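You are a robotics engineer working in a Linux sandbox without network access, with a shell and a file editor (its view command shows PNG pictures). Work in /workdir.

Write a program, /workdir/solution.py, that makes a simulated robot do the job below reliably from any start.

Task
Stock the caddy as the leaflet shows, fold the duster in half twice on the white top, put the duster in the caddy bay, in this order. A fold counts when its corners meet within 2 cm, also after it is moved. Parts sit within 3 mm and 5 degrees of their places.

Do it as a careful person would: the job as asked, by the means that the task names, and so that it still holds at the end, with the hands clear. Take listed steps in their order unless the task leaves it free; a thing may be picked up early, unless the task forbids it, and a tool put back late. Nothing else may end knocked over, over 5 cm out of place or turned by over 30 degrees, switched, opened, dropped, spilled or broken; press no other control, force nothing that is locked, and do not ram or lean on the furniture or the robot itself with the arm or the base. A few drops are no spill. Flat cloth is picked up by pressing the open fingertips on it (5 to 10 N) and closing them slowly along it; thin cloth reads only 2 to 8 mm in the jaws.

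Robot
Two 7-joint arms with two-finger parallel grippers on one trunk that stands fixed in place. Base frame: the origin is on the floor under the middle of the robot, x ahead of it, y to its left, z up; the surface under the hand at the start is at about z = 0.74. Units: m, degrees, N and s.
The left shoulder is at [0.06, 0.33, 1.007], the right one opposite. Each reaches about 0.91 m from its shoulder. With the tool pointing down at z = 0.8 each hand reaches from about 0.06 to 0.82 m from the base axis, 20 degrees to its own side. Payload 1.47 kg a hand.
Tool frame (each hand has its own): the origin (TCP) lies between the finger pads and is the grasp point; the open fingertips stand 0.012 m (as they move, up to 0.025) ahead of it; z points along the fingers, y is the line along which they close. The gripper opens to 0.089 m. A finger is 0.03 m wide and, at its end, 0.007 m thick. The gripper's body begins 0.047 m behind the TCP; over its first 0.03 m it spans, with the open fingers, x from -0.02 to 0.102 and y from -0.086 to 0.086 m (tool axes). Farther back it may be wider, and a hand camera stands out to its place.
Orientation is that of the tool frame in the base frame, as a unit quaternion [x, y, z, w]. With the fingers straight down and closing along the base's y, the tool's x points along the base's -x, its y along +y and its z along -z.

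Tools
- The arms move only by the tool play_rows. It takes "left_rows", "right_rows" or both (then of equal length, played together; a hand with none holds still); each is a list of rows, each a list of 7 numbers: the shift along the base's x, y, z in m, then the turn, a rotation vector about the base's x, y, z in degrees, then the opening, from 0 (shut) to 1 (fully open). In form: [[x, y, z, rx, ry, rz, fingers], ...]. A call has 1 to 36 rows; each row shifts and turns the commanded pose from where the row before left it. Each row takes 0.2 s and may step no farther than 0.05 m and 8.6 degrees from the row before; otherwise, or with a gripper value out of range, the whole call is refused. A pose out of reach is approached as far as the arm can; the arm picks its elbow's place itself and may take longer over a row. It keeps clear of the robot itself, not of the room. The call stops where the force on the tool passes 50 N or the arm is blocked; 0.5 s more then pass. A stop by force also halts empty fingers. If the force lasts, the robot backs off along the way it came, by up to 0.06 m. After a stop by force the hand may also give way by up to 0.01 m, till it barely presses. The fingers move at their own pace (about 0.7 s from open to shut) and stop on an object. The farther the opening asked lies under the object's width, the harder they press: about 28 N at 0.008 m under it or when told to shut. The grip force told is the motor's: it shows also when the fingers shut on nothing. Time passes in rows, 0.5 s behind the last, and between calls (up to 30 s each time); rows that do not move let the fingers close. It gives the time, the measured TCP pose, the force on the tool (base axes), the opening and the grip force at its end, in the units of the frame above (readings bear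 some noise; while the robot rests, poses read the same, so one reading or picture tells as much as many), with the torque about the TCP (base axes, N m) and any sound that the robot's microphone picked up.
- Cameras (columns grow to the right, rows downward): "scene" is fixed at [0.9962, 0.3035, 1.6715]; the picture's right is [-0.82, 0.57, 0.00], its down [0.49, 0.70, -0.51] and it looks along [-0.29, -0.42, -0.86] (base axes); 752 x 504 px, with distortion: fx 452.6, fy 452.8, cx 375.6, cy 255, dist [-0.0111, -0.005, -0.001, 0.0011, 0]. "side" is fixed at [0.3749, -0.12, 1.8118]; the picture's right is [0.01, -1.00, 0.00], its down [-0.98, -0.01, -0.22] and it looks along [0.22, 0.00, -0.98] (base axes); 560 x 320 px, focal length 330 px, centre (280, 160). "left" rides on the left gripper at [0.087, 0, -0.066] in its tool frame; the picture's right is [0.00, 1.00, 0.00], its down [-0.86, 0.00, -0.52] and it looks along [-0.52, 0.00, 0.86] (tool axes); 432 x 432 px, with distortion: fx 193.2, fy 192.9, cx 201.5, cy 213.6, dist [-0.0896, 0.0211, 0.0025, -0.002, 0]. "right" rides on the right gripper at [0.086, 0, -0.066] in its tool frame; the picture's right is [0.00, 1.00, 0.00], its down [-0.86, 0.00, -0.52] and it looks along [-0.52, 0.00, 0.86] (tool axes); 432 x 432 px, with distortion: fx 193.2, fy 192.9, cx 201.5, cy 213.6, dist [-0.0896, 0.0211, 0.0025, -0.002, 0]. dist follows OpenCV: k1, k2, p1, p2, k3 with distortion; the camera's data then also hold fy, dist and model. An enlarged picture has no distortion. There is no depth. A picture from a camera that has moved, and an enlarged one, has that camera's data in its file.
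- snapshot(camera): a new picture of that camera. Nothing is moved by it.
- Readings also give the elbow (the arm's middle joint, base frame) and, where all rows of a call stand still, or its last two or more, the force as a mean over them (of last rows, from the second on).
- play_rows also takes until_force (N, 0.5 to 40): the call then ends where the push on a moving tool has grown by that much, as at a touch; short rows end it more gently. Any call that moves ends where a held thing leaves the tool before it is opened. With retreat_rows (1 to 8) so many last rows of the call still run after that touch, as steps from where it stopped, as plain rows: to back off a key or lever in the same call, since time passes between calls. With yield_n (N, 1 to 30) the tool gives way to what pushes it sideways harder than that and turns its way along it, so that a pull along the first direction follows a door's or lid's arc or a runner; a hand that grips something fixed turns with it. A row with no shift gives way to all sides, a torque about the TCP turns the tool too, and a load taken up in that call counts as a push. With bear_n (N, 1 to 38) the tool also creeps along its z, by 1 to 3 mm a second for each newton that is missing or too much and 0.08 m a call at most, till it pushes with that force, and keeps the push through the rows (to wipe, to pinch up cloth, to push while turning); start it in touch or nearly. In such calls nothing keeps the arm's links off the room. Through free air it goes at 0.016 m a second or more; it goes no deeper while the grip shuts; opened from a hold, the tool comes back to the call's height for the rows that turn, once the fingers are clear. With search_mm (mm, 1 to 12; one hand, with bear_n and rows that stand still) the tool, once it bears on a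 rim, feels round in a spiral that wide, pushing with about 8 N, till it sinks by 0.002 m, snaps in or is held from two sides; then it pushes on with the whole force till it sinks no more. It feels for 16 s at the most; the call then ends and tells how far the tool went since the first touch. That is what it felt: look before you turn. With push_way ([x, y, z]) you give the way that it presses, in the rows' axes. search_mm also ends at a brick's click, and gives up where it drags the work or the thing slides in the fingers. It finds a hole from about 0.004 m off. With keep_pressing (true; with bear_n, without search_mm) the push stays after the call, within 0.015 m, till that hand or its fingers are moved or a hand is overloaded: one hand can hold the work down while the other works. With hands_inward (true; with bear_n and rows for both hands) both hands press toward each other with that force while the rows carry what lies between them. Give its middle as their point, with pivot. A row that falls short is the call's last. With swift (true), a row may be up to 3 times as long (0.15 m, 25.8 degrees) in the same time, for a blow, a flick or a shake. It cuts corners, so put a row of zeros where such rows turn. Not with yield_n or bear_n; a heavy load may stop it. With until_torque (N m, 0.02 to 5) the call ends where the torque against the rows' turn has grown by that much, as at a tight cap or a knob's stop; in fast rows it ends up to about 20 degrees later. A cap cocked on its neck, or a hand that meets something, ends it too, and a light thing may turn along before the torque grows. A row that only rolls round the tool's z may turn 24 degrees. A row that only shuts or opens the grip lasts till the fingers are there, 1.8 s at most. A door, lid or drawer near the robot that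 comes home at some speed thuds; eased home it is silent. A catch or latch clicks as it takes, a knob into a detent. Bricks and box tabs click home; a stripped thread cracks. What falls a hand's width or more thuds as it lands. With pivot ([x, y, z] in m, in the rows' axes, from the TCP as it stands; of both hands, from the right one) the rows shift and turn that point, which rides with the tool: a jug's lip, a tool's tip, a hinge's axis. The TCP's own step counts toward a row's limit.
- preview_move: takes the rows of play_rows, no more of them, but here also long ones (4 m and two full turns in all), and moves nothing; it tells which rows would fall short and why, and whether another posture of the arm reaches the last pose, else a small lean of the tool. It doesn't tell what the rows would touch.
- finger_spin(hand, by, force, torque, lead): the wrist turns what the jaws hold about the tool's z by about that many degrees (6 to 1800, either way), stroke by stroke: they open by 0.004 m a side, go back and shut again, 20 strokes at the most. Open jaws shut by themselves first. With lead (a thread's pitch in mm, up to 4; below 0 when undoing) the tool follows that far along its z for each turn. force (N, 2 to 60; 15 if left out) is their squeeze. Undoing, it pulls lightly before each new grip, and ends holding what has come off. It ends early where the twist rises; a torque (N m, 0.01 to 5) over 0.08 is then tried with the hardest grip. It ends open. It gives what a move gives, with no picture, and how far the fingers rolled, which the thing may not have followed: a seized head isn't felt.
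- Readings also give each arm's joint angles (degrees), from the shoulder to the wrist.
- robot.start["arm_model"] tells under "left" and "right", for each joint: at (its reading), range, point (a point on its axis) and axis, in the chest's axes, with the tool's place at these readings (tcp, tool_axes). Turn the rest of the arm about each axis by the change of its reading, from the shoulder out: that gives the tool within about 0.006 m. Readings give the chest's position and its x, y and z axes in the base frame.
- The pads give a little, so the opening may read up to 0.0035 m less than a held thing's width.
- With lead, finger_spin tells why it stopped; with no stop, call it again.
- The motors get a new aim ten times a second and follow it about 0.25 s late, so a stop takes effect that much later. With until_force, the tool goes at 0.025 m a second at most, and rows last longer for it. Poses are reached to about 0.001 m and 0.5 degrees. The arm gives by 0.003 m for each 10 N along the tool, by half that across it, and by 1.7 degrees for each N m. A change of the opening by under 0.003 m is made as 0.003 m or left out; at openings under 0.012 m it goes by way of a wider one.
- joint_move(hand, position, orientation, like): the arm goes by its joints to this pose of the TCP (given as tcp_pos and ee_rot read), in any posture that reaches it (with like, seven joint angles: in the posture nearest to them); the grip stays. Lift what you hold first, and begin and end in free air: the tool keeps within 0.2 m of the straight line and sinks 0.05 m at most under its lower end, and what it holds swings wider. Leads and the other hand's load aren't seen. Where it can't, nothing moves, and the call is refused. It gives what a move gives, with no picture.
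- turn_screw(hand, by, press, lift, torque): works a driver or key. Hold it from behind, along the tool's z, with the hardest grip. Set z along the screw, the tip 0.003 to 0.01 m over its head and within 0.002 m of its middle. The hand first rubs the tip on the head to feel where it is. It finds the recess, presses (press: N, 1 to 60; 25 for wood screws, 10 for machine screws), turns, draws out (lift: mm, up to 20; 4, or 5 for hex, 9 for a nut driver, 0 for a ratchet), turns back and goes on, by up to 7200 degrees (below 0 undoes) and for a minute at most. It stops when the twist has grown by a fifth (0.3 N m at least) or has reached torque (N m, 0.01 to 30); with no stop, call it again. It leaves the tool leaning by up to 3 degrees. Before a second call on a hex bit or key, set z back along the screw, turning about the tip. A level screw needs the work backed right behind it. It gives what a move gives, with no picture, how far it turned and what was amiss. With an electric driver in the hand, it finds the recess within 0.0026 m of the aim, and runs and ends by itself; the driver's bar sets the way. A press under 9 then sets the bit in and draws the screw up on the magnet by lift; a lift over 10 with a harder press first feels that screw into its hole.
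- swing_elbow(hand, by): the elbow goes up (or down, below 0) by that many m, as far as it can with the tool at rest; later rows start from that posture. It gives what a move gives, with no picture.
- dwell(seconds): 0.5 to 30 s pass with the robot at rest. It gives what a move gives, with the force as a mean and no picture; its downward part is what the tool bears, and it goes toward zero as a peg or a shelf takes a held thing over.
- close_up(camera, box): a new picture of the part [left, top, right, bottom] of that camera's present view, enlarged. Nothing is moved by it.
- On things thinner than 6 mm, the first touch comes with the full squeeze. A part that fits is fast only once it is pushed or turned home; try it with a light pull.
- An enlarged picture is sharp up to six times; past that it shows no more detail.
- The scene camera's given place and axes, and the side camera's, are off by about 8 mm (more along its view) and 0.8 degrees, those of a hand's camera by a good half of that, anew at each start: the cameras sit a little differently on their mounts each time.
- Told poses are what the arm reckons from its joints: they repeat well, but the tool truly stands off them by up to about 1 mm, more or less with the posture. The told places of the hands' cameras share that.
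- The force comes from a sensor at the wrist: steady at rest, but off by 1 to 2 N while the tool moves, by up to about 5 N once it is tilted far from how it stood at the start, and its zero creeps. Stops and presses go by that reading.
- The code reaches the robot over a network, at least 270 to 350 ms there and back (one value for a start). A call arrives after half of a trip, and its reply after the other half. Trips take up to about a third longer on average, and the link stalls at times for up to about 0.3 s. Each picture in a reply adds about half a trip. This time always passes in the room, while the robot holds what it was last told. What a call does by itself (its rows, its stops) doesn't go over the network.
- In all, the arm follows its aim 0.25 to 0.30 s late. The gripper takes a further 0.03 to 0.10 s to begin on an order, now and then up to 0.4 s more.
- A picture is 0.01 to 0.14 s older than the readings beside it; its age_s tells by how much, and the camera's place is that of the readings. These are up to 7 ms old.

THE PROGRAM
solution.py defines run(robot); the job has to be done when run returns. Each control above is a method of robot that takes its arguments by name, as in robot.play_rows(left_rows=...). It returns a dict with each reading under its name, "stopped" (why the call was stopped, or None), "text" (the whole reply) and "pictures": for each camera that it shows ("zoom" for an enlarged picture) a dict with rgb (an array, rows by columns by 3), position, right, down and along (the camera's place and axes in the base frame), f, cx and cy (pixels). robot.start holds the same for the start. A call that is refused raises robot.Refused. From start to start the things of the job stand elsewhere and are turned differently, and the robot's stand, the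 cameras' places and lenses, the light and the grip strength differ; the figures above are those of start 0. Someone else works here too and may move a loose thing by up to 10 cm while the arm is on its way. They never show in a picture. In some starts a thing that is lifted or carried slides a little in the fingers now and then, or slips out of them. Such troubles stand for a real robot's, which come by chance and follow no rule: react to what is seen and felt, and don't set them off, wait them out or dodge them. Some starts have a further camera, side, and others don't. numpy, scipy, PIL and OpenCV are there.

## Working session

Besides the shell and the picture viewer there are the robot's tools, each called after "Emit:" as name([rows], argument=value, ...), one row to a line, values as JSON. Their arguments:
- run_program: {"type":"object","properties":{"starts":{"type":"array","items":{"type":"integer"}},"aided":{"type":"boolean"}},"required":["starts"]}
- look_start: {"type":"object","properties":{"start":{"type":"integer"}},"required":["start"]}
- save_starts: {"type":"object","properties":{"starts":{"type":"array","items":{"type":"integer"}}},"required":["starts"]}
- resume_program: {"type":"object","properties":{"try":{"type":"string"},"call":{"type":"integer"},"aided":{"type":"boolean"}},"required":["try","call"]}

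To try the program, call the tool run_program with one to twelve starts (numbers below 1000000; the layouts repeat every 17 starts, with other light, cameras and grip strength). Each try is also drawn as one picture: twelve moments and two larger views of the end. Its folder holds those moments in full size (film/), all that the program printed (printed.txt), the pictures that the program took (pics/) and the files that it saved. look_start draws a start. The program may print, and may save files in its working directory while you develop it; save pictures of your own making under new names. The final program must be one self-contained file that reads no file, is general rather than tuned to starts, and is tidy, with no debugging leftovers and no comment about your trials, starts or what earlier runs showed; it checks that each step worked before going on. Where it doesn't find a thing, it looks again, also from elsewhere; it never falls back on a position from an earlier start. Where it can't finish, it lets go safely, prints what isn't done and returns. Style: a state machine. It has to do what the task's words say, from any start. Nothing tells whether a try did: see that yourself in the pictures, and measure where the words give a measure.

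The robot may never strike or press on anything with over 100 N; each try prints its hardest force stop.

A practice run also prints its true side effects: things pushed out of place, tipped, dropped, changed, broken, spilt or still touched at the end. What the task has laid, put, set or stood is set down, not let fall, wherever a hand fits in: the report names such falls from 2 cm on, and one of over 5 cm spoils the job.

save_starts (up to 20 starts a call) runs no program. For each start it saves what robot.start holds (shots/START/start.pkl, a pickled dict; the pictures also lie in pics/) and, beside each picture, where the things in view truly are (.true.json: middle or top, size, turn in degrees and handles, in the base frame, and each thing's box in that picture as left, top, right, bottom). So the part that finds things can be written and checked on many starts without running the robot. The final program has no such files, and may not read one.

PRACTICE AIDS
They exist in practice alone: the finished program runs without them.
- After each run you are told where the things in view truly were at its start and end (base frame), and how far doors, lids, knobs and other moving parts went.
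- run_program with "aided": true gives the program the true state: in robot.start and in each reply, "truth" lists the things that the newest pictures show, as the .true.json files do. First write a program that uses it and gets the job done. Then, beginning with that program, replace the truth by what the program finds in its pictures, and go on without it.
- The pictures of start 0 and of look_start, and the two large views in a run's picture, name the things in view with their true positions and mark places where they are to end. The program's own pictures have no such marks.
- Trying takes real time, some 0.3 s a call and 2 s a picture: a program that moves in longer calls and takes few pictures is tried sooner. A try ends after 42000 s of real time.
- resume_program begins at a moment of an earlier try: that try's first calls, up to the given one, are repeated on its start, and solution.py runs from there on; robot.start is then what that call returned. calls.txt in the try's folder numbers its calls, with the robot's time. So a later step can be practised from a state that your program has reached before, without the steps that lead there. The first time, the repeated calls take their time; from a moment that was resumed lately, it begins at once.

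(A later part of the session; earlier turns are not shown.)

```bash
cd /workdir/dev; ls; wc -l base.py cam.py caddy.py parts.py rig.py stock.py cloth.py fold.py main.py; ls /workdir/runs | tail -20
```

```text
base.py
caddy.py
cam.py
cloth.py
dbg.py
dr.py
dr2.py
dr3.py
e1.py
e2.py
e3.py
e4.py
e5.py
fe.py
fold.py
go
ins.py
lg
ll
main.py
mk
mont.py
off.py
parts.py
r0.py
r1.py
res.py
rig.py
seq.py
show
stock.py
sw.py
t1.py
t2.py
t3.py
t4.py
t5.py
t6.py
t7.py
t8.py
t9.py
tc.py
tc2.py
tk.py
x1.py
x10.py
x11.py
x12.py
x13.py
x14.py
x15.py
x16.py
x17.py
x18.py
x19.py
x2.py
x3.py
x4.py
x5.py
x6.py
x7.py
x8.py
x9.py
    61 base.py
   153 cam.py
   153 caddy.py
   226 parts.py
   175 rig.py
   504 stock.py
   121 cloth.py
   397 fold.py
   219 main.py
  2009 total
043_start21
043_start23
043_start25
043_start26
043_start28
043_start4
043_start6
044_start7
045_start30
045_start31
045_start32
045_start33
045_start34
045_start35
045_start36
045_start37
045_start38
045_start39
045_start40
045_start41
```

```bash
cd /workdir/dev; cat base.py rig.py main.py
```

```text
import collections
import contextlib
import enum
import functools
import itertools
import math
import time

import cv2
import numpy as np
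from scipy import ndimage, optimize
from scipy.spatial.transform import Rotation

UP = np.array([0.0, 0.0, 1.0])
DOWN = [0.0, 0.0, -1.0]
FULL_GAP = 0.0889
SIDES = ("left", "right")
OUTWARD = {"left": 1, "right": -1}
LEAN = 30.0


def unit(v):
    v = np.asarray(v, float)
    return v / max(np.linalg.norm(v), 1e-12)


def heading(yaw):
    return np.array([math.cos(math.radians(yaw)), math.sin(math.radians(yaw)), 0.0])


def bearing_of(v):
    return math.degrees(math.atan2(v[1], v[0]))


def wrap(angle, period=360.0):
    return (angle + period / 2) % period - period / 2


def at_height(p, z):
    return np.array([p[0], p[1], z], float)


def turn(rotvec_deg):
    return Rotation.from_rotvec(rotvec_deg, degrees=True).as_matrix()


def turn_between(a, b):
    return Rotation.from_matrix(b @ a.T).as_rotvec(degrees=True)


def tool_axes(yaw, lean=0.0, roll=0.0):
    """Tool axes with the camera on the side of `yaw` and the fingers leaning that way by `lean`."""
    h, t = heading(yaw), math.radians(lean)
    z = math.sin(t) * h - math.cos(t) * UP
    x = math.cos(t) * h + math.sin(t) * UP
    return turn(h * roll) @ np.column_stack([x, np.cross(z, x), z])


def tip_length(gap):
    """How far the fingertips stand ahead of the TCP at this opening."""
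    return 0.012 + math.sqrt(0.055 ** 2 - (gap / 2 - 0.009) ** 2) - 0.042


# ---------------------------------------------------------------- the robot

SHORT = "fell short"


class Trouble(Exception):
    """A step did not work out."""


class Slip(Trouble):
    """What the fingers held has left them."""


class Rig:
    """The two arms and their cameras, moved by poses instead of rows."""

    def __init__(self, robot):
        self.robot = robot
        self.state = dict(robot.start)
        self.asked = {s: FULL_GAP for s in SIDES}
        self.lens = {s: dict(robot.start["pictures"][s]) for s in SIDES}
        self.white = {s: None for s in SIDES}
        self.mount = {s: np.zeros(6) for s in SIDES}
        model = robot.start["arm_model"]
        chest = np.array(robot.start["chest position"]), np.array(robot.start["chest axes"])
        self.shoulder = {s: chest[0] + np.array(model[s]["point"][0]) @ chest[1] for s in SIDES}
        self.bias = {s: tool_pose(self.lens[s])[0] - self.state[s + "_tcp_pos"] for s in SIDES}

    def call(self, name, **arguments):
        reply = getattr(self.robot, name)(**arguments)
        self.state.update(reply)
        return reply

    def pos(self, side):
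        return self.bias[side] + self.state[side + "_tcp_pos"]

    def axes(self, side):
        return Rotation.from_quat(self.state[side + "_ee_rot"]).as_matrix()

    def force(self, side):
        return np.array(self.state[side + "_force"], float)

    def gap(self, side):
        return self.state[side + "_finger_gap"]

    def azimuth(self, side, point):
        return bearing_of(np.asarray(point)[:2] - self.shoulder[side][:2])

    def slack(self, side, tcp, axes):
        """By how much the arm is longer than this pose needs."""
        wrist = tcp - 0.247 * axes[:, 2] - self.shoulder[side]
        along = wrist @ axes[:, 2]
        return 0.646 - math.hypot(np.linalg.norm(wrist - along * axes[:, 2]) - 0.076, along)

    def move(self, speed=0.22, spin=40.0, least=1, settle=0, left=None, right=None, **options):
        """Plays straight legs through (position, axes, gap) waypoints; None keeps a value. Gives why it stopped."""
        legs, goals = {}, {}
        for side, way in (("left", left), ("right", right)):
            if way is not None:
                poses = [(self.pos(side), self.axes(side), self.asked[side])]
                for point in way:
                    point = tuple(point) + (None,) * (3 - len(point))
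                    poses.append(tuple(old if new is None else new for old, new in zip(poses[-1], point)))
                goals[side] = poses[-1]
                legs[side] = [(np.asarray(b[0], float) - a[0], turn_between(a[1], b[1]), a[2], b[2])
                              for a, b in zip(poses, poses[1:])]
        counts = [max(least, *(math.ceil(max(np.linalg.norm(shift) / speed, np.linalg.norm(twist) / spin) / 0.2)
                               for shift, twist, _, _ in both)) for both in zip(*legs.values())]
        holding = any(self.gap(s) - self.asked[s] > 0.0018 and goals[s][2] <= self.asked[s] + 1e-6 for s in goals)
        rows = {}
        for side, way in legs.items():
            rows[side] = [[*map(float, shift / n), *map(float, twist / n),
                           float(np.clip((a + (b - a) * (i + 1) / n) / FULL_GAP, 0, 1))]
                          for (shift, twist, a, b), n in zip(way, counts) for i in range(n)]
            rows[side] += [[0.0] * 6 + rows[side][-1][6:]] * settle
        for i in range(0, sum(counts) + settle, 36):
            reply = self.call("play_rows", **{s + "_rows": r[i:i + 36] for s, r in rows.items()}, **options)
            for side in rows:
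                self.asked[side] = rows[side][i:i + 36][-1][6] * FULL_GAP
            if "left the tool" in (reply["stopped"] or ""):
                if holding:
                    raise Slip("something slipped out of the fingers")
                return self.move(speed, spin, least, settle, **{s: [goal] for s, goal in goals.items()}, **options)
            if reply["stopped"]:
                return reply["stopped"]
        for side, (tcp, axes, _) in goals.items():
            off = np.linalg.norm(self.pos(side) - tcp), np.linalg.norm(turn_between(self.axes(side), axes))
            if "bear_n" not in options and (off[0] > 0.005 or off[1] > 2.5):
                return SHORT
        return None

    def go(self, side, *way, **options):
        return self.move(**{side: way}, **options)

    def grip(self, side, gap, rows=1):
        return self.go(side, (None, None, gap), least=rows, settle=1)

    def swing(self, side, tcp, axes, like=None):
        """Goes to a pose in free air by the joints; unless told how, it ends with the elbow up and a little outward."""
        like = like or [35 - OUTWARD[side] * self.azimuth(side, tcp), 15, -40, 115, 25, 45, -15]
        try:
            self.call("joint_move", hand=side, position=[float(v) for v in tcp], like=like,
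                      orientation=Rotation.from_matrix(axes).as_quat().tolist())
        except self.robot.Refused:
            self.go(side, (tcp, axes))

    def flipped(self, side):
        """Whether the wrist has bent over backward, which shortens the arm's reach."""
        joints = self.state[side + "_joint angles"]
        return joints[5] < 0 or abs(joints[4]) > 140

    def travel(self, side, tcp, axes, gap, safe):
        """A straight move through free air; an awkward posture is first mended at the height `safe`."""
        if not self.flipped(side):
            stopped = self.go(side, (tcp, axes, gap))
            if stopped and (stopped != SHORT or "other arm" in self.state["text"]):
                raise Trouble("the hand's way was not free")
            if not stopped and not self.flipped(side):
                return
        here = self.pos(side)
        self.go(side, (at_height(here, max(here[2], safe)),))
        self.swing(side, at_height(tcp, max(tcp[2], safe)), axes)
        if self.go(side, (tcp, axes, gap)):
            raise Trouble("a pose was not reached")

    def look(self, side, at=None):
        """A picture by a hand's camera, enlarged to just hold the points `at`."""
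        if at is None:
            picture = self.call("snapshot", camera=side)["pictures"][side]
        else:
            R = self.axes(side)
            right, down, along = (R @ CAMERA_AXES).T
            lens = dict(self.lens[side], position=self.pos(side) + R @ CAMERA_AT, right=right, down=down, along=along)
            size = np.array(lens["rgb"].shape[1::-1])
            px = np.clip(View(lens, 0.0, np.ones(3), self.mount[side]).project(np.reshape(at, (-1, 3))), 0, size)
            half = np.clip(np.ptp(px, axis=0).max() / 2 + 4, size.min() / 12, size.min() * 0.4)
            middle = np.clip((px.min(0) + px.max(0)) / 2, half, size - half)
            box = [int(v) for v in (*(middle - half), *(middle + half))]
            picture = self.call("close_up", camera=side, box=box)["pictures"]["zoom"]
        view = View(picture, self.gap(side), self.white[side], self.mount[side])
        self.white[side] = view.white
        tcp, axes = tool_pose(picture)
        self.state[side + "_tcp_pos"] = tcp - self.bias[side]
        self.state[side + "_ee_rot"] = Rotation.from_matrix(axes).as_quat()
        return view


def eye_pose(eye, yaw, lean=LEAN):
    """The tool pose that puts the camera at `eye`."""
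    axes = tool_axes(yaw, lean)
    return np.asarray(eye, float) - axes @ CAMERA_AT, axes


def aim_pose(target, distance, yaw, lean=LEAN):
    """The tool pose that shows `target` a little above the picture's middle, clear of the fingers."""
    camera = tool_axes(yaw, lean) @ CAMERA_AXES
    return eye_pose(target - distance * unit(camera[:, 2] - 0.25 * camera[:, 1]), yaw, lean)


def around(point, radius):
    return np.asarray(point, float) + radius * spokes(8)


@functools.lru_cache(None)
def hand_points(gap):
    """Points on the fingers, their links, the gripper's body and the camera, in the tool's axes."""
    tip = tip_length(gap)
    profile = [(0, 0), (0.007, 0), (0.007, 0.012), (0.013, 0.013), (0.013, 0.026), (0.015, 0.04), (0.03, 0.055),
               (0.046, 0.07), (0, 0.02)]
    points = [(x, s * (gap / 2 + out), tip - back) for out, back in profile for s in (1, -1)
              for x in np.linspace(-0.015, 0.015, 5)]
    body = [(-0.024, -0.041, 0.05), (0.03, -0.041, 0.05), (0.102, -0.047, 0.025), (-0.06, -0.085, 0.04), (-0.06, -0.12, 0.04)]
    return np.array(points + [(x, y, z) for x, z, half in body for y in np.linspace(-half, half, 7)])


# ---------------------------------------------------------------- the job

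class State(enum.Enum):
    FIND_CADDY = enum.auto()
    STOCK = enum.auto()
    CHECK_STOCK = enum.auto()
    OPEN_OUT = enum.auto()
    FOLD_ONCE = enum.auto()
    FOLD_TWICE = enum.auto()
    TURN_ROUND = enum.auto()
    STOW = enum.auto()
    CHECK_BAY = enum.auto()
    DONE = enum.auto()


STOCKING = (State.FIND_CADDY, State.STOCK, State.CHECK_STOCK)
PLACES = [(kind, index) for kind in KINDS for index in kind.seats]


class Job:
    """The state machine. Each state looks whether the step before has worked, acts, and names the next state."""

    SETBACKS, OPENINGS = 16, 30
    WHOLE, FLAP, OVERHANG = SQUARE - 0.014, 0.048, 0.034

    def __init__(self, robot):
        self.rig = Rig(robot)
        self.bench = Bench(self.rig)
        self.stocker, self.folder = Stocker(self.bench), None
        self.state = State.FIND_CADDY
        self.setbacks, self.openings, self.repeats, self.lays, self.by_edge = 0, 0, 0, 0, False

    def run(self):
        while self.state is not State.DONE and self.setbacks < self.SETBACKS and self.openings < self.OPENINGS:
            note("STATE", self.state.name, self.rig.state["time_s"])
            try:
                following = getattr(self, self.state.name.lower())()
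            except (Trouble, self.rig.robot.Refused) as trouble:
                print(f"{self.state.name}: {trouble}")
                note("TROUBLE", trouble)
                following = self.recover()
            self.repeats = self.repeats + 1 if following is self.state else 0
            self.state = following
        self.finish()

    def recover(self):
        """Frees the hands after a step that failed, and names the state to go on from."""
        self.setbacks += 1
        with contextlib.suppress(Trouble, self.rig.robot.Refused):
            self.free_hands()
            if self.state in STOCKING and self.bench.front:
                self.bench.relocate_caddy()
                self.bench.survey(False)
        if self.state in STOCKING or not (self.folder.disturbed or self.repeats > 1):
            return self.state
        return State.OPEN_OUT

    def free_hands(self):
        if self.folder:
            self.folder.put_down()
        elif self.stocker.holds():
            self.stocker.put_aside()
        elif self.stocker.held:
            self.stocker.let_go()

    def finish(self):
        with contextlib.suppress(Trouble, self.rig.robot.Refused):
            self.free_hands()
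            for side in SIDES:
                self.bench.rise(side, 0.14)
                self.bench.park(side)
        missing = len(PLACES) - len(self.bench.seated)
        if missing:
            print(f"Not done: {missing} of the caddy's places are not stocked.")
        if self.state is not State.DONE:
            print("Not done: the duster is not folded twice and in the bay.")
        elif not missing:
            print("Done: the caddy is stocked and the duster lies folded in its bay.")

    def find_caddy(self):
        self.bench.find_caddy()
        self.bench.calibrate()
        self.bench.survey(False)
        return State.STOCK

    def stock(self):
        empty = [place for place in PLACES if place not in self.bench.seated]
        if not empty:
            return State.CHECK_STOCK
        kind, index = empty[0]
        part = self.stocker.choose(kind)
        if part is None:
            self.setbacks += 1
            self.bench.survey(True)
        elif not part.lying and self.stocker.pick(part):
            self.stocker.place(index)
        else:
            self.setbacks += 0.5
            if part.lying:
                self.stocker.right(part)
            self.bench.survey(False)
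        return State.STOCK

    def check_stock(self):
        self.stocker.check()
        if len(self.bench.seated) < len(PLACES):
            self.setbacks += 1
            self.bench.survey(True)
            return State.STOCK
        self.folder, self.setbacks = Folder(self.bench), 0
        return State.OPEN_OUT

    def look(self, thickness=0.003):
        self.folder.disturbed = False
        return self.folder.look(thickness)

    def open_out(self, outline=None):
        """Lays the duster out by a whole edge if one lies free, else by two of its tips."""
        folder, outline = self.folder, outline or self.look()
        self.openings, self.lays = self.openings + 1, self.lays + 1
        share, whim = outline.area / SQUARE ** 2, min(0.02 * self.openings, 0.2)
        edges = [edge for edge in outline.full_edges() if (edge.length > self.WHOLE and edge.inward[0] > 0) or not self.by_edge]
        edges = sorted(edges, key=lambda edge: (edge.length < self.WHOLE, edge.middle[0])) if share > 0.57 and self.lays < 6 else []
        self.by_edge = False
        inset = random.SystemRandom().choice([0.012, 0.016, 0.02])
        for spots in filter(None, (folder.edge_spots(outline, edge, self.FLAP, inset) for edge in edges)):
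            note("BY EDGE")
            note("VARIANT", "inset", inset)
            folder.pinch(outline, spots, 0.044)
            folder.lay_flat(0.0, SQUARE - self.FLAP - 0.015)
            self.by_edge = True
            return State.FOLD_ONCE
        outline = folder.look_closer(outline)
        spots = share > 0.45 and self.lays < 2 and folder.pair_spots(outline, whim)
        if spots:
            note("BY PAIR")
            folder.pinch(outline, spots, 0.046, flat=False)
        else:
            note("BY DRAW")
            self.lays = 0
            side = folder.draw_out(outline, whim)
            if side == folder.main or not folder.take_second_tip(whim, self.repeats % 4 == 3):
                folder.release([side], 0.05)
                return State.OPEN_OUT
        folder.lay_flat(0.1, 0.29)
        return State.FOLD_ONCE

    def fold_once(self):
        folder, outline = self.folder, self.look()
        inset = random.SystemRandom().choice([0.011, 0.016])
        for edge in outline.full_edges():
            spans = np.array([outline.span(edge.middle + depth * edge.inward, edge.along) for depth in (0.02, 0.1, 0.17, 0.21)])
            note("edge", bearing_of(edge.inward), edge.length, spans.round(3).tolist())
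            spots = folder.edge_spots(outline, edge, SQUARE / 2, inset)
            square = edge.length > self.WHOLE and outline.crisp(edge) and np.abs(np.abs(spans) - SQUARE / 2).max() < 0.018
            if spots and self.by_edge and edge.inward[0] > 0.95 and square:
                self.by_edge = False
                note("VARIANT", "f1", inset)
                folder.pinch(outline, spots, 0.044)
                folder.fold(folder.place(0.08, 0.01, 0.0), folder.square_on - 18 * folder.out, 2)
                return State.FOLD_TWICE
        return self.open_out(outline)

    def folded(self, outline, width, droop=0.0):
        """The outline's box if it is that of a neatly folded duster of this width, else None."""
        box = outline.box()
        note("box", box.middle[:2], box.yaw, box.size, box.outer, box.lack)
        excess = box.outer - [SQUARE / 2, width]
        return box if excess.max() < 0.02 and (box.size - [SQUARE / 2 - droop, width]).min() > -0.009 and box.lack < 0.02 else None

    def fold_twice(self):
        folder, outline = self.folder, self.look()
        box = self.folded(outline, SQUARE)
        spots = box and box.size[0] < SQUARE / 2 + 0.006 and folder.cross_spots(box)
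        if not spots:
            return self.open_out(outline)
        if not self.corners_meet(box, (1, 1), (1, -1)):
            return self.open_out(outline)
        folder.pinch(outline, spots, variant('gap2', [0.044, 0.05]))
        folder.fold(folder.place(0.05, -0.04, 0.0), folder.square_on, 4)
        return State.TURN_ROUND

    def turn_round(self):
        """Turns the folded duster so that its open edges face the robot."""
        folder, outline = self.folder, self.look(0.006)
        box = self.folded(outline, SQUARE / 2)
        if not box or not self.corners_meet(box, (1, -1)):
            return self.open_out(outline)
        folder.shove(outline, box, 90 * folder.out, folder.square_on - box.yaw - 181 * folder.out, np.zeros(3))
        return State.STOW

    def stow(self):
        """Slides the open edges out over the top's edge, takes the duster by them and lays it in the bay."""
        folder, outline = self.folder, self.look(0.006)
        box = self.folded(outline, SQUARE / 2, 0.012)
        if not box or self.repeats > 5:
            return self.open_out(outline)
        if not self.repeats and not self.corners_meet(box, (-1, 1)):
            return self.open_out(outline)
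        goal = folder.place(SQUARE / 2 + 0.003 - self.OVERHANG - box.size[0] / 2, -0.04, 0.0)
        shift = goal - at_height(box.middle, self.bench.top)
        twist = folder.square_on - box.yaw
        if abs(shift[0]) > 0.005 or abs(shift[1]) > 0.03 or abs(twist) > 4:
            folder.shove(outline, box, box.yaw, twist, shift)
            return State.STOW
        folder.lay_in_bay(folder.take_overhang(box))
        return State.CHECK_BAY

    def check_bay(self):
        outline = self.look(Caddy.FLOOR + 0.006)
        if self.folded(outline, SQUARE / 2, 0.01) and self.bench.caddy.in_bay(outline.rim, -0.003).all():
            return State.DONE
        return self.open_out(outline)


def run(robot):
    Job(robot).run()
```

```bash
cd /workdir/dev; cat cloth.py fold.py
```

```text
# ---------------------------------------------------------------- seeing the duster

SQUARE = 0.336

Edge = collections.namedtuple("Edge", "middle along inward length")
Tip = collections.namedtuple("Tip", "point way merit")
Box = collections.namedtuple("Box", "middle yaw size outer lack")


def is_yellow(view):
    return view.yellow > 0.17


class Outline:
    """The duster's silhouette on a level; its area is zero if the views do not show it."""

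    def __init__(self, views, level):
        self.views, self.level, self.plan = views, level, Plan([0.3, -0.7], [1.1, 0.6], 0.002)
        cover, self.seen = self.plan.mean(views, level, is_yellow)
        labels, _ = ndimage.label(cover > 0.5)
        sizes = np.bincount(labels.ravel())[1:] * self.plan.step ** 2
        self.area = sizes.max(initial=0.0) * (sizes.max(initial=0.0) > 0.005)
        if self.area:
            mask = ndimage.binary_fill_holes(labels == sizes.argmax() + 1)
            self.whole = bool(self.seen[ndimage.binary_dilation(mask, iterations=2)].all())
            self.middle = at_height(self.plan.xy[mask].mean(0), 0.0)
            inside, outside = ndimage.distance_transform_edt(mask), ndimage.distance_transform_edt(~mask)
            self.depths = ndimage.gaussian_filter(np.where(mask, inside - 0.5, 0.5 - outside), 0.7) * self.plan.step
            cells = max(cv2.findContours(mask.astype(np.uint8), cv2.RETR_EXTERNAL, cv2.CHAIN_APPROX_NONE)[0], key=len)
            self.rim = np.pad(self.plan.place(cells[:, 0, ::-1]), ((0, 0), (0, 1)))

    def depth(self, points):
        """How far points lie within the outline; below zero outside it."""
        points = np.asarray(points, float)
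        return self.plan.read(self.depths, points.reshape(-1, 3)).reshape(points.shape[:-1])

    def span(self, point, way):
        """Where a line through the point first enters the outline and last leaves it."""
        steps = np.arange(-0.4, 0.4, 0.0005)
        inside = steps[self.depth(point + steps[:, None] * way) > 0]
        return np.array([inside[0], inside[-1]]) if len(inside) else np.zeros(2)

    def vertices(self, tolerance):
        hull = cv2.convexHull(self.rim[:, :2].astype(np.float32))
        return np.pad(cv2.approxPolyDP(hull, tolerance, True)[:, 0].astype(float), ((0, 0), (0, 1)))

    def full_edges(self):
        """The straight stretches that are as long as a side of the duster and have square ends."""
        vertices = self.vertices(0.012)
        for a, b in zip(vertices, np.roll(vertices, 1, 0)):
            middle, along, half = (a + b) / 2, unit(b - a), math.dist(a, b) / 2
            if half < 0.1:
                continue
            for reach in (0.016, 0.009, 0.006):
                inward = np.cross(along, UP) * np.sign(np.cross(along, UP) @ (self.middle - middle))
                s, t = (self.rim - middle) @ along, (self.rim - middle) @ inward
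                near = (np.abs(t) < reach) & (np.abs(s) < half - 0.012)
                if near.sum() > 20:
                    slope, offset = np.polyfit(s[near], t[near], 1)
                    middle, along = middle + offset * inward, unit(along + slope * inward)
            middle = middle - inward * self.plan.step / 2
            first, second = (self.span(middle + d * inward, along) for d in (0.018, 0.048))
            ends = 1.6 * first - 0.6 * second
            edge = Edge(middle + ends.mean() * along, along, inward, ends[1] - ends[0])
            line = edge.middle + np.linspace(-0.45, 0.45, 30)[:, None] * edge.length * along
            if (abs(edge.length - SQUARE + 0.01) < 0.035 and np.abs(first - second).max() < 0.012
                    and np.abs(self.depth(line)).max() < 0.02):
                yield edge

    def crisp(self, edge):
        """Whether the outline fills both corners at the ends of an edge."""
        corners = edge.middle + np.outer((-0.5, 0.5), edge.along) * edge.length
        note("crisp", self.depth(corners).round(4))
        return self.depth(corners).min() > -0.009

    def box(self):
        """The rectangle that fits the outline, the size of the one that holds it all, and how far the rim falls short."""
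        middle, _, yaw = cv2.minAreaRect(self.rim[:, :2].astype(np.float32) * 1000)

        def local(p):
            return (self.rim[:, :2] - p[:2]) @ turn([0, 0, p[2]])[:2, :2]

        start = np.array([*np.divide(middle, 1000), wrap(yaw, 90), 0, 0])
        start[3:] = np.ptp(local(start), axis=0) / 2
        scale = np.array([0.001, 0.001, 0.5, 0.001, 0.001])
        fit, off = robust_fit(lambda p: (np.abs(local(p)) - p[3:]).max(1), start, scale, start, 30 * scale, 0.003)
        return Box(at_height(fit, 0.0), fit[2], 2 * fit[3:] + self.plan.step, 2 * start[3:] + self.plan.step, -off.min())

    def tips(self):
        """The points that stand out, each with the way it points and how much it looks like a free, flat corner."""
        light = np.log(self.plan.mean(self.views, self.level, lambda view: view.light)[0] + 0.02)
        creases = np.hypot(*np.gradient(ndimage.gaussian_filter(light, 0.7)))
        rings = self.rim[:, None, None] + np.array([0.016, 0.032, 0.05])[:, None, None] * spokes(48)
        inside = self.depth(rings) > 0
        shares = inside.mean(2)
        sharpness = ndimage.gaussian_filter1d(shares.mean(1), 1.0, mode="wrap")
        found = []
        for i in np.flatnonzero((sharpness == ndimage.minimum_filter1d(sharpness, 25, mode="wrap")) & (sharpness < 0.44)):
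            away = np.linalg.norm(self.plan.xy - self.rim[i, :2], axis=-1)
            patch = (away < 0.06) & (self.depths > 0.006)
            if patch.sum() > 20 and self.seen[away < 0.012].all():
                rough, stubby = np.sqrt(np.mean(creases[patch] ** 2)), max(0.135 - math.dist(self.rim[i], self.middle), 0)
                merit = 1 - 4 * np.abs(shares[i] - 0.25).mean() - 8 * rough - 10 * stubby
                found.append(Tip(self.rim[i], unit(self.rim[i] - rings[i][inside[i]].mean(0)), merit))
        return sorted(found, key=lambda tip: -tip.merit)

    def foothold(self, target, closing, gap, margin):
        """The place nearest to the target at which both open fingertips stand on the duster, or None."""
        places = Plan(target - 0.07, target + 0.07, 0.002).at(0.0).reshape(-1, 3)
        places = places[np.minimum(*(self.depth(places + s * gap * closing) for s in (0.5, -0.5))) > margin]
        return places[np.linalg.norm(places - target, axis=1).argmin()] if len(places) else None

    def agreement(self, view, place):
        """The share of the surroundings of a place in which a newer view shows the duster where this outline has it."""
        points = Plan(place - 0.09, place + 0.09, 0.004).at(self.level)
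        depth = self.depth(points)
        telling = view.clear(points) & (np.abs(depth) > 0.008) & (np.abs(depth) < 0.035)
        same = (view.sample(is_yellow(view).astype(np.float32), points) > 0.5) == (depth > 0)
        return same[telling].mean() if telling.any() else 1.0


# ---------------------------------------------------------------- handling the duster

PINCH_AHEAD = 0.022
ONE_LAYER, TWO_LAYERS = 0.0014, 0.0032
LOW_POSTURE = [70, 15, -35, 165, 12, -57, 108]


class Pair:
    """Both hands as one body, placed by the point midway between their fingertips, a yaw and a forward lean."""

    def __init__(self, rig):
        self.rig = rig
        left, right = self.tips()
        self.middle, self.half = (left + right) / 2, math.dist(left[:2], right[:2]) / 2
        self.yaw, self.lean = bearing_of(left - right) - 90, 0.0
        self.axes = {side: turn([0, 0, -self.yaw]) @ rig.axes(side) for side in SIDES}

    def tips(self):
        return [self.rig.pos(side) + PINCH_AHEAD * self.rig.axes(side)[:, 2] for side in SIDES]

    def splay(self, left, right):
        """From the next move on, the cameras face outward and the fingers lean inward by these angles."""
        self.axes = {"left": tool_axes(90, -left), "right": tool_axes(-90, -right)}

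    def upright(self):
        """From the next move on, the fingers point straight down but for the pair's lean, with the cameras not facing inward."""
        for side, out in OUTWARD.items():
            outward = 90 + wrap(out * bearing_of(self.axes[side][:, 0]) - 90)
            self.axes[side] = tool_axes(out * np.clip(outward, 0, 90))

    def pose(self, side, middle, yaw, lean):
        axes = turn([0, 0, yaw]) @ turn([0, -lean, 0]) @ self.axes[side]
        return middle + OUTWARD[side] * self.half * heading(yaw + 90) - PINCH_AHEAD * axes[:, 2], axes

    def go(self, *way, **options):
        """Goes through (middle, yaw, lean) waypoints, turning in small steps so that the hands keep their distance."""
        steps = []
        for middle, yaw, lean in way:
            count = max(1, math.ceil(abs(yaw - self.yaw) / 8))
            steps += zip(*(np.linspace(a, b, count + 1)[1:] for a, b in ((self.middle, middle), (self.yaw, yaw), (self.lean, lean))))
            self.middle, self.yaw, self.lean = middle, yaw, lean
        return self.rig.move(**{side: [self.pose(side, *step) for step in steps] for side in SIDES}, **options)

    def carry(self, *way, **options):
        stopped = self.go(*way, **options)
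        if min(self.rig.gap(side) for side in SIDES) < 0.001:
            raise Slip("the duster slipped out of the fingers")
        if stopped and stopped != SHORT:
            raise Trouble("the hands were stopped on their way")

    def stretch(self, half):
        """Parts the hands until the cloth between them is just taut."""
        self.half = half
        self.go((self.middle, self.yaw, self.lean), until_force=2)
        self.half = math.dist(*self.tips()) / 2 - 0.004


class Folder:
    """Opens the duster out, folds it and puts it in the bay."""

    def __init__(self, bench):
        self.bench, self.rig = bench, bench.rig
        self.main = bench.hand
        self.other = "left" if self.main == "right" else "right"
        self.out = OUTWARD[self.other]
        self.square_on = -math.degrees(math.atan(bench.front[1]))
        self.centre = bench.caddy.origin[1] + 0.395 * self.out
        self.seen_at = self.centre + 0.1 * self.out
        self.disturbed, self.spurned, self.dice = False, np.zeros(3), np.random.default_rng(0)

    def place(self, depth, aside, height):
        """A point by its distance behind the top's edge, from the work's centre line away from the caddy, and over the top."""
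        y = self.centre + aside * self.out
        return np.array([self.bench.front[0] + self.bench.front[1] * y + depth, y, self.bench.top + height])

    def holds(self, side):
        return self.rig.asked[side] < 0.001 < self.rig.gap(side)

    def view(self, depth, y):
        eye = at_height(self.place(depth, (y - self.centre) * self.out, 0), self.bench.top + 0.34)
        corners = at_height(eye, self.bench.top) + [[0.33, 0.27, 0], [-0.12, -0.27, 0]]
        return self.bench.look_down(eye, 0, corners)

    def seen_from(self):
        """The y at which the camera is as nearly over the duster as it gets beside the other hand."""
        return self.out * min(self.seen_at * self.out, self.centre * self.out + 0.12)

    def look(self, thickness=0.003):
        """The duster's outline, from more places if the first view does not show all of it."""
        views = []
        for depth, y in ((0.05, self.seen_from()), (0.16, self.centre + 0.12 * self.out), (0.0, self.centre - 0.1 * self.out),
                         (0.1, self.bench.caddy.origin[1])):
            views.append(self.view(depth, y))
            outline = Outline(views, self.bench.top + thickness)
            if outline.area and outline.whole:
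                break
        if not outline.area:
            raise Trouble("the duster was not found")
        note("outline", round(outline.area / SQUARE ** 2, 2), outline.whole, outline.middle[:2])
        self.seen_at = outline.middle[1]
        return outline

    def look_closer(self, outline):
        """Adds a view from above the duster's far side, which trims off what only seems to be covered by raised folds."""
        view = self.view(min(self.bench.inland(outline.rim).max() - 0.04, 0.26), self.seen_from())
        closer = Outline(outline.views + [view], outline.level)
        return closer if closer.area else outline

    def corner_view(self, corner, yaw, steepest=38):
        """A close view of a corner from beyond it, where the edges of its layers face the camera."""
        corner = at_height(corner, self.bench.top)
        side, idle = (self.other, self.main)[::1 if (corner[1] - self.centre) * self.out > -0.03 else -1]
        poses = [eye_pose(corner + 0.2 * turn(angle * heading(yaw + 90)) @ UP, yaw, 26 - angle) for angle in range(steepest, -30, -4)]
        self.bench.park(idle)
        self.bench.travel(*next((pose for pose in poses if self.rig.slack(side, *pose) > 0.005), poses[-1]), FULL_GAP, side)
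        return self.rig.look(side, around(corner - 0.015 * heading(yaw), 0.06))

    def touch_pose(self, place, yaw, lean, gap):
        """The pose in which the open fingertips stand on the top around a place."""
        axes = tool_axes(yaw, lean)
        corner = -0.014 * np.clip(lean / 11.5, -1, 1)
        return at_height(place, self.bench.top) - axes @ [corner, 0, tip_length(gap)], axes

    def reach(self, side, place, yaw, leans=(0, 8, -8, 16, -16, 25, -25, 35, -35)):
        """A pinch at this place as (place, yaw, lean), as upright as the arm allows. None if it cannot be made."""
        if place is None or self.bench.inland(place) < 0.012:
            return None
        if self.bench.caddy.distance(place) < 0.045 and not self.bench.caddy.in_bay(place, 0.05):
            return None
        for lean in leans:
            tcp, axes = self.touch_pose(place, yaw, lean, 0.05)
            if min(self.rig.slack(side, tcp + up * UP, axes) for up in (0, 0.09)) > 0.004:
                return place, yaw, lean
        return None

    def hover(self, side, spot, gap):
        """Brings the open fingers over a spot. A hand that has to turn far does so well to its own side."""
        tcp, axes = self.touch_pose(*spot, gap)
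        if abs(spot[1]) > 125:
            beside = tcp + [-0.03, 0.14 * OUTWARD[side], 0.12]
            self.bench.travel(beside, tool_axes(100 * np.sign(spot[1])), gap, side)
            self.bench.travel(beside - [0, 0.05 * OUTWARD[side], 0.03], axes, gap, side)
        self.bench.travel(tcp + 0.08 * UP, axes, gap, side)

    def pinch(self, outline, spots, gap, flat=True):
        """Presses the open fingertips on the cloth and closes them along it; a hand that misses tries again, wider."""
        rig = self.rig
        if self.main in spots:
            self.hover(self.main, spots[self.main], gap)
        else:
            self.bench.park(self.main)
        if self.other in spots:
            self.hover(self.other, spots[self.other], gap)
        for side, spot in spots.items():
            agreement = outline.agreement(rig.look(side), spot[0])
            note("pinch", side, spot[0][:2], spot[1], spot[2], agreement)
            if agreement < (0.85 if flat else 0.6):
                raise Trouble("the duster was no longer where it had been seen")
        for wider in (0.0, 0.008, 0.016):
            if wider:
                rig.move(**{side: [(rig.pos(side) + 0.012 * UP, None, gap + wider)] for side in spots}, least=3)
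                places = {side: outline.foothold(place, heading(yaw + 90), gap + wider, 0.006) for side, (place, yaw, _) in spots.items()}
                spots = {side: spot if places[side] is None else (places[side], *spot[1:]) for side, spot in spots.items()}
            poses = {side: self.touch_pose(*spot, gap + wider) for side, spot in spots.items()}
            way = {side: [(tcp + 0.008 * UP, axes)] for side, (tcp, axes) in poses.items()}
            if rig.move(**way, speed=0.1, **({} if flat else dict(until_force=7))):
                for side in spots:
                    rig.go(side, *way[side], until_force=7)
            rig.move(**{side: [(None,)] for side in spots}, least=3, bear_n=8, push_way=DOWN)
            with contextlib.suppress(Slip):
                rig.move(**{side: [(None, None, 0.0)] for side in spots}, least=5, settle=2, bear_n=8, push_way=DOWN)
                rig.move(**{side: [(rig.pos(side) + 0.008 * UP,)] for side in spots}, settle=2)
            note("gaps", [rig.gap(side) for side in spots])
            spots = {side: spot for side, spot in spots.items() if rig.gap(side) < ONE_LAYER}
            if not spots:
                self.disturbed = True
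                return
        raise Trouble("the fingers did not get hold of the duster")

    def release(self, sides, gap, back=0.0):
        """Opens the fingers, draws them back along their length and parks the hands."""
        rig = self.rig
        rig.move(**{side: [(None, None, gap)] for side in sides}, least=4)
        clear = {side: rig.pos(side) - back * rig.axes(side)[:, 2] for side in sides}
        rig.move(**{side: [(p,), (p + 0.08 * UP,)] for side, p in clear.items()}, speed=0.09)
        for side in sides:
            self.bench.park(side)

    def put_down(self):
        """Sets down whatever is held of the duster, on the free part of the top, and clears the hands away."""
        rig, holding = self.rig, [side for side in SIDES if self.holds(side)]
        for side in SIDES:
            if side not in holding:
                self.bench.rise(side, 0.12)
                self.bench.park(side)
        if holding:
            tips = np.mean([rig.pos(side) + PINCH_AHEAD * rig.axes(side)[:, 2] for side in holding], axis=0)
            aside = 0.08 + 0.08 * self.out * np.mean([OUTWARD[side] for side in holding])
            way = at_height(tips, self.bench.top + 0.3), self.place(0.13, aside - 0.15 / len(holding), 0.39), self.place(0.15, aside, 0.06)
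            with contextlib.suppress(Slip):
                if self.disturbed:
                    rig.move(**{side: [(rig.pos(side) + point - tips,) for point in way] for side in holding}, speed=0.12)
                    rig.move(**{side: [(rig.pos(side) - 0.04 * UP,)] for side in holding}, until_force=4)
            self.release(holding, 0.04)

    def tip_spots(self, outline, side, tip):
        """The ways in which a hand can pinch a tip, as (merit, spot), the best first."""
        found = []
        for yaw in OUTWARD[side] * np.arange(-60, 121, 15):
            closing = heading(yaw + 90)
            spot = self.reach(side, outline.foothold(tip.point, closing, 0.046, 0.006), yaw)
            if spot:
                deepest = max(math.dist(tip.point, spot[0] + s * closing) for s in (0.023, -0.023))
                found.append((tip.merit - 8 * max(deepest - 0.055, 0) - 0.3 * max(0.7 - abs(closing @ tip.way), 0)
                              - 0.002 * abs(spot[2]) - 0.0005 * abs(yaw - 50 * OUTWARD[side]), spot))
        return sorted(found, key=lambda way: -way[0])

    def hands_fit(self, *poses):
        """Whether two hands and their wrists keep clear of each other."""
        hands = [tcp + hand_points(0.06) @ axes.T for tcp, axes in poses]
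        wrists = [tcp - np.linspace(0.1, 0.25, 4)[:, None] * axes[:, 2] for tcp, axes in poses]
        return all(np.linalg.norm(a[:, None] - b, axis=-1).min() > room for (a, b), room in ((hands, 0.05), (wrists, 0.15)))

    def tips_of(self, outline, whim):
        """The outline's tips; `whim` brings chance into their merits, so that a failed choice is not repeated for ever."""
        tips = [tip._replace(merit=tip.merit + whim * self.dice.normal()) for tip in outline.tips()]
        note("tips", [(t.point[:2].round(3).tolist(), round(float(t.merit), 2)) for t in tips])
        return tips

    def pair_spots(self, outline, whim):
        """Pinches on two clean tips that lie about as far apart as two corners do, or None."""
        tips = self.tips_of(outline, whim)
        ways = [[(tip, *way) for tip in tips for way in self.tip_spots(outline, side, tip)[:5] if way[0] > 0.62] for side in SIDES]
        pairs = [(merit_a + merit_b, left, right) for (a, merit_a, left), (b, merit_b, right) in itertools.product(*ways)
                 if 0.17 < math.dist(a.point, b.point) < 1.1 * SQUARE and unit(left[0] - right[0])[1] > 0.35]
        for _, *spots in sorted(pairs, key=lambda pair: -pair[0]):
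            if self.hands_fit(*(self.touch_pose(*spot, 0.05) for spot in spots)):
                return dict(zip(SIDES, spots))
        return None

    def draw_out(self, outline, whim):
        """Lets the duster hang by one tip and draws it out along the top, away from the caddy. Gives the holding hand."""
        rig, tips = self.rig, self.tips_of(outline, whim) + [Tip(outline.middle, heading(90), -1.0)]
        ways = sorted(((merit - 0.5 * (side == self.main) - 0.4 * (math.dist(tip.point, self.spurned) < 0.08), side, spot)
                       for side in SIDES for tip in tips for merit, spot in self.tip_spots(outline, side, tip)[:1]),
                      key=lambda way: -way[0])
        self.spurned = np.zeros(3)
        if not ways:
            raise Trouble("the duster lies out of reach")
        _, side, spot = ways[0]
        self.pinch(outline, {side: spot}, 0.046, flat=False)
        if rig.gap(side) > TWO_LAYERS and len(ways) > 1 and ways[1][0] > 0.5:
            self.release([side], 0.046)
            _, side, spot = ways[1]
            self.pinch(outline, {side: spot}, 0.046, flat=False)
        end, lean = (self.place(0.15, 0.32, 0.04), 10) if side == self.other else (self.place(0.15, 0.12, 0.04), 35)
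        lifted, high = rig.pos(side) + 0.16 * UP, tool_axes(self.square_on, 45)
        rig.go(side, (lifted, tool_axes(rig.azimuth(side, lifted), 30)), (self.place(0.11, -0.13, 0.45), high), speed=0.16, settle=3)
        rig.go(side, (end + [0, -0.06 * self.out, 0.025], tool_axes(rig.azimuth(side, end), lean)), (end,), speed=0.13)
        self.seen_at = self.centre + 0.06 * self.out
        if not self.holds(side):
            raise Slip("the duster slipped out of the fingers")
        return side

    def take_second_tip(self, whim, anyway):
        """With one tip held and the rest drawn out, pinches a tip at the side. Tells whether that was worth doing.

        Held by a free corner, the duster reaches nearly as far as its diagonal, to the opposite corner."""
        outline = Outline([self.view(0.05, self.seen_at)], self.bench.top + 0.006)
        if not outline.area:
            raise Trouble("the duster was not found")
        holding = self.rig.pos(self.other), self.rig.axes(self.other)
        held = at_height(holding[0], 0.0)
        tail = max(outline.rim, key=lambda point: math.dist(point, held))
        note("tail", tail[:2], math.dist(tail, held))
        if math.dist(tail, held) < SQUARE - 0.008 and not anyway:
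            self.spurned = held
            return False
        opposite = np.interp(math.dist(tail, held), (0.29, 0.35), (0.0, 0.7))
        ways = [(merit - opposite * (math.dist(tip.point, tail) < 0.06) - 3 * max(0.24 - math.dist(tip.point, held), 0), spot)
                for tip in self.tips_of(outline, whim) if math.dist(tip.point, held) > 0.17
                for merit, spot in self.tip_spots(outline, self.main, tip)]
        for _, spot in sorted(ways, key=lambda way: -way[0]):
            if self.hands_fit(holding, self.touch_pose(*spot, 0.05)):
                self.pinch(outline, {self.main: spot}, 0.046, flat=False)
                return True
        raise Trouble("no second tip of the duster could be reached")

    def edge_spots(self, outline, edge, depth, inset):
        """Pinches for both hands at the ends of a line that runs `depth` within an edge. None if out of reach."""
        along = edge.along * np.sign(edge.along[1])
        middle = edge.middle + depth * edge.inward
        low, high = outline.span(middle, along)
        spots = {"left": self.reach("left", middle + (high - inset) * along, bearing_of(along)),
                 "right": self.reach("right", middle + (low + inset) * along, bearing_of(-along))}
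        return spots if all(spots.values()) and along[1] > 0.3 else None

    def lay_flat(self, shift, depth):
        """Hangs the duster from both hands before the top's edge and draws it over that edge, that far onto the top."""
        pair, yaw = Pair(self.rig), self.square_on
        pair.half = max(pair.half - 0.012, 0.08)
        pair.carry((pair.middle + 0.05 * UP, pair.yaw, 0), speed=0.12)
        pair.upright()
        pair.carry((self.place(0.076, shift / 2, 0.375), yaw, 45), speed=0.15)
        pair.stretch(0.24)
        note("stretched", pair.half * 2)
        aside = pair.half - 0.16 + shift
        pair.carry((self.place(-0.035, aside, 0.32), yaw, 30), (self.place(-0.042, aside, 0.16), yaw, 10), speed=0.13)
        pair.carry((self.place(0.088, aside, 0.068), yaw, 10), (self.place(depth - 0.007, aside, 0.024), yaw, 25),
                   (self.place(depth, aside, 0.014), yaw, 25), speed=0.1)
        self.release(SIDES, 0.04)
        self.seen_at = self.place(0, aside, 0)[1]

    def fold(self, end, yaw, layers):
        """Lifts the pinched middle line, so that the halves hang together, and lays them down backward to a place."""
        pair = Pair(self.rig)
        pair.half -= 0.001
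        lifted = at_height(pair.middle - 0.02 * heading(yaw), self.bench.top + 0.185)
        pair.carry((pair.middle + 0.03 * UP, pair.yaw, 0), (lifted, pair.yaw, 0 if layers > 2 else 20), speed=0.08)
        note("lifted")
        rest = 0.014 + 0.0015 * layers
        way = (0.255, 0.18), (0.24, 0.165), (0.145, 0.135), (0.03, rest + 0.016), (0.0, rest)
        way = [(end + ahead * heading(yaw) + height * UP, yaw, 50) for ahead, height in way]
        pair.carry(way[0], speed=0.08, spin=25, settle=3)
        note("hanging")
        pair.carry(*way[1:], speed=0.08)
        self.release(SIDES, 0.016 + 0.002 * layers, 0.06)
        self.seen_at = end[1]

    def cross_spots(self, box):
        """Pinches at both ends of the halved duster's short middle line, one hand behind the other."""
        way = heading(box.yaw)
        near, far = self.other, self.main
        spots = {near: self.reach(near, box.middle - (box.size[0] / 2 - 0.015) * way, box.yaw + 180 * self.out, (-25,)),
                 far: self.reach(far, box.middle + (box.size[0] / 2 - 0.02) * way, box.yaw, (0, 4, 8, 12, 16, 20))}
        return spots if all(spots.values()) else None

    def shove(self, outline, box, yaw, twist, shift):
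        """Presses the open fingertips on the folded duster and turns and slides it on the top."""
        rig, side, gap = self.rig, self.main, 0.08
        spot = self.reach(side, box.middle, yaw, (0,))
        if not spot:
            raise Trouble("the folded duster lies out of reach")
        self.hover(side, spot, gap)
        if outline.agreement(rig.look(side), box.middle) < 0.85:
            raise Trouble("the duster was no longer where it had been seen")
        rig.go(side, (self.touch_pose(*spot, gap)[0] + 0.01 * UP,), speed=0.1)
        rig.go(side, (None,), least=3, bear_n=5, push_way=DOWN)
        self.disturbed, start = True, rig.pos(side)
        way = [(start + t * shift, tool_axes(yaw + t * twist)) for t in (0.5, 1.0)]
        stopped = rig.go(side, *way, speed=0.05, spin=25, bear_n=5, push_way=DOWN)
        rig.go(side, (rig.pos(side) + 0.015 * UP, None, FULL_GAP), (rig.pos(side) + 0.09 * UP,))
        if stopped:
            raise Trouble("the duster could not be shifted")

    def take_overhang(self, box):
        """Takes the edges that stand out over the top's edge by their faces, with both hands. Gives the pair."""
        rig, yaw = self.rig, self.square_on
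        aside = (box.middle[1] - self.centre) * self.out
        for side in SIDES:
            self.bench.park(side)
        pair = Pair(rig)
        pair.splay(*(20, 12)[::self.out])
        rig.move(**{side: [(None, None, 0.07)] for side in SIDES})
        pair.half = 0.13
        for side in SIDES:
            rig.swing(side, *pair.pose(side, self.place(-0.02, aside, 0.15), yaw, 60), LOW_POSTURE)
        pair.half, pair.yaw = 0.065, yaw
        for depth, height in ((-0.026, 0.07), (-0.026, -0.005), (-0.008, -0.003)):
            if pair.go((self.place(depth, aside, height), yaw, 65), speed=0.1):
                raise Trouble("the hands did not get to the top's edge")
        self.disturbed = True
        rig.move(**{side: [(rig.pos(side) + 0.006 * UP, None, 0.045)] for side in SIDES}, least=3)
        rig.move(**{side: [(None, None, 0.0)] for side in SIDES}, least=6, settle=2)
        note("gaps", [rig.gap(side) for side in SIDES])
        if min(rig.gap(side) for side in SIDES) < TWO_LAYERS:
            self.disturbed = False
            raise Trouble("the fingers did not get hold of all layers")
        pair.carry((self.place(0.003, aside, 0.04), yaw, 65), (self.place(0.083, aside, 0.14), yaw, 65),
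                   (self.place(0.12, aside, 0.2), yaw, 65), speed=0.08)
        return pair

    def lay_in_bay(self, pair):
        """Carries the hanging duster over the bay and lays it in from the far wall toward the near one."""
        caddy = self.bench.caddy

        def over_bay(ahead, height, lean):
            return caddy.world([Caddy.BAY_MIDDLE + ahead, 0.01 * self.out, height - Caddy.BLOCK]), caddy.yaw, lean

        pair.splay(*(32, 3)[::self.out])
        pair.carry(over_bay(0.06, 0.2, 65), speed=0.1, settle=2)
        note("over bay")
        pair.carry(over_bay(0.06, 0.145, 65), over_bay(-0.018, 0.055, 48), over_bay(-0.047, 0.027, 28), speed=0.06)
        self.release(SIDES, 0.022, 0.06)
        self.seen_at = caddy.origin[1]
```

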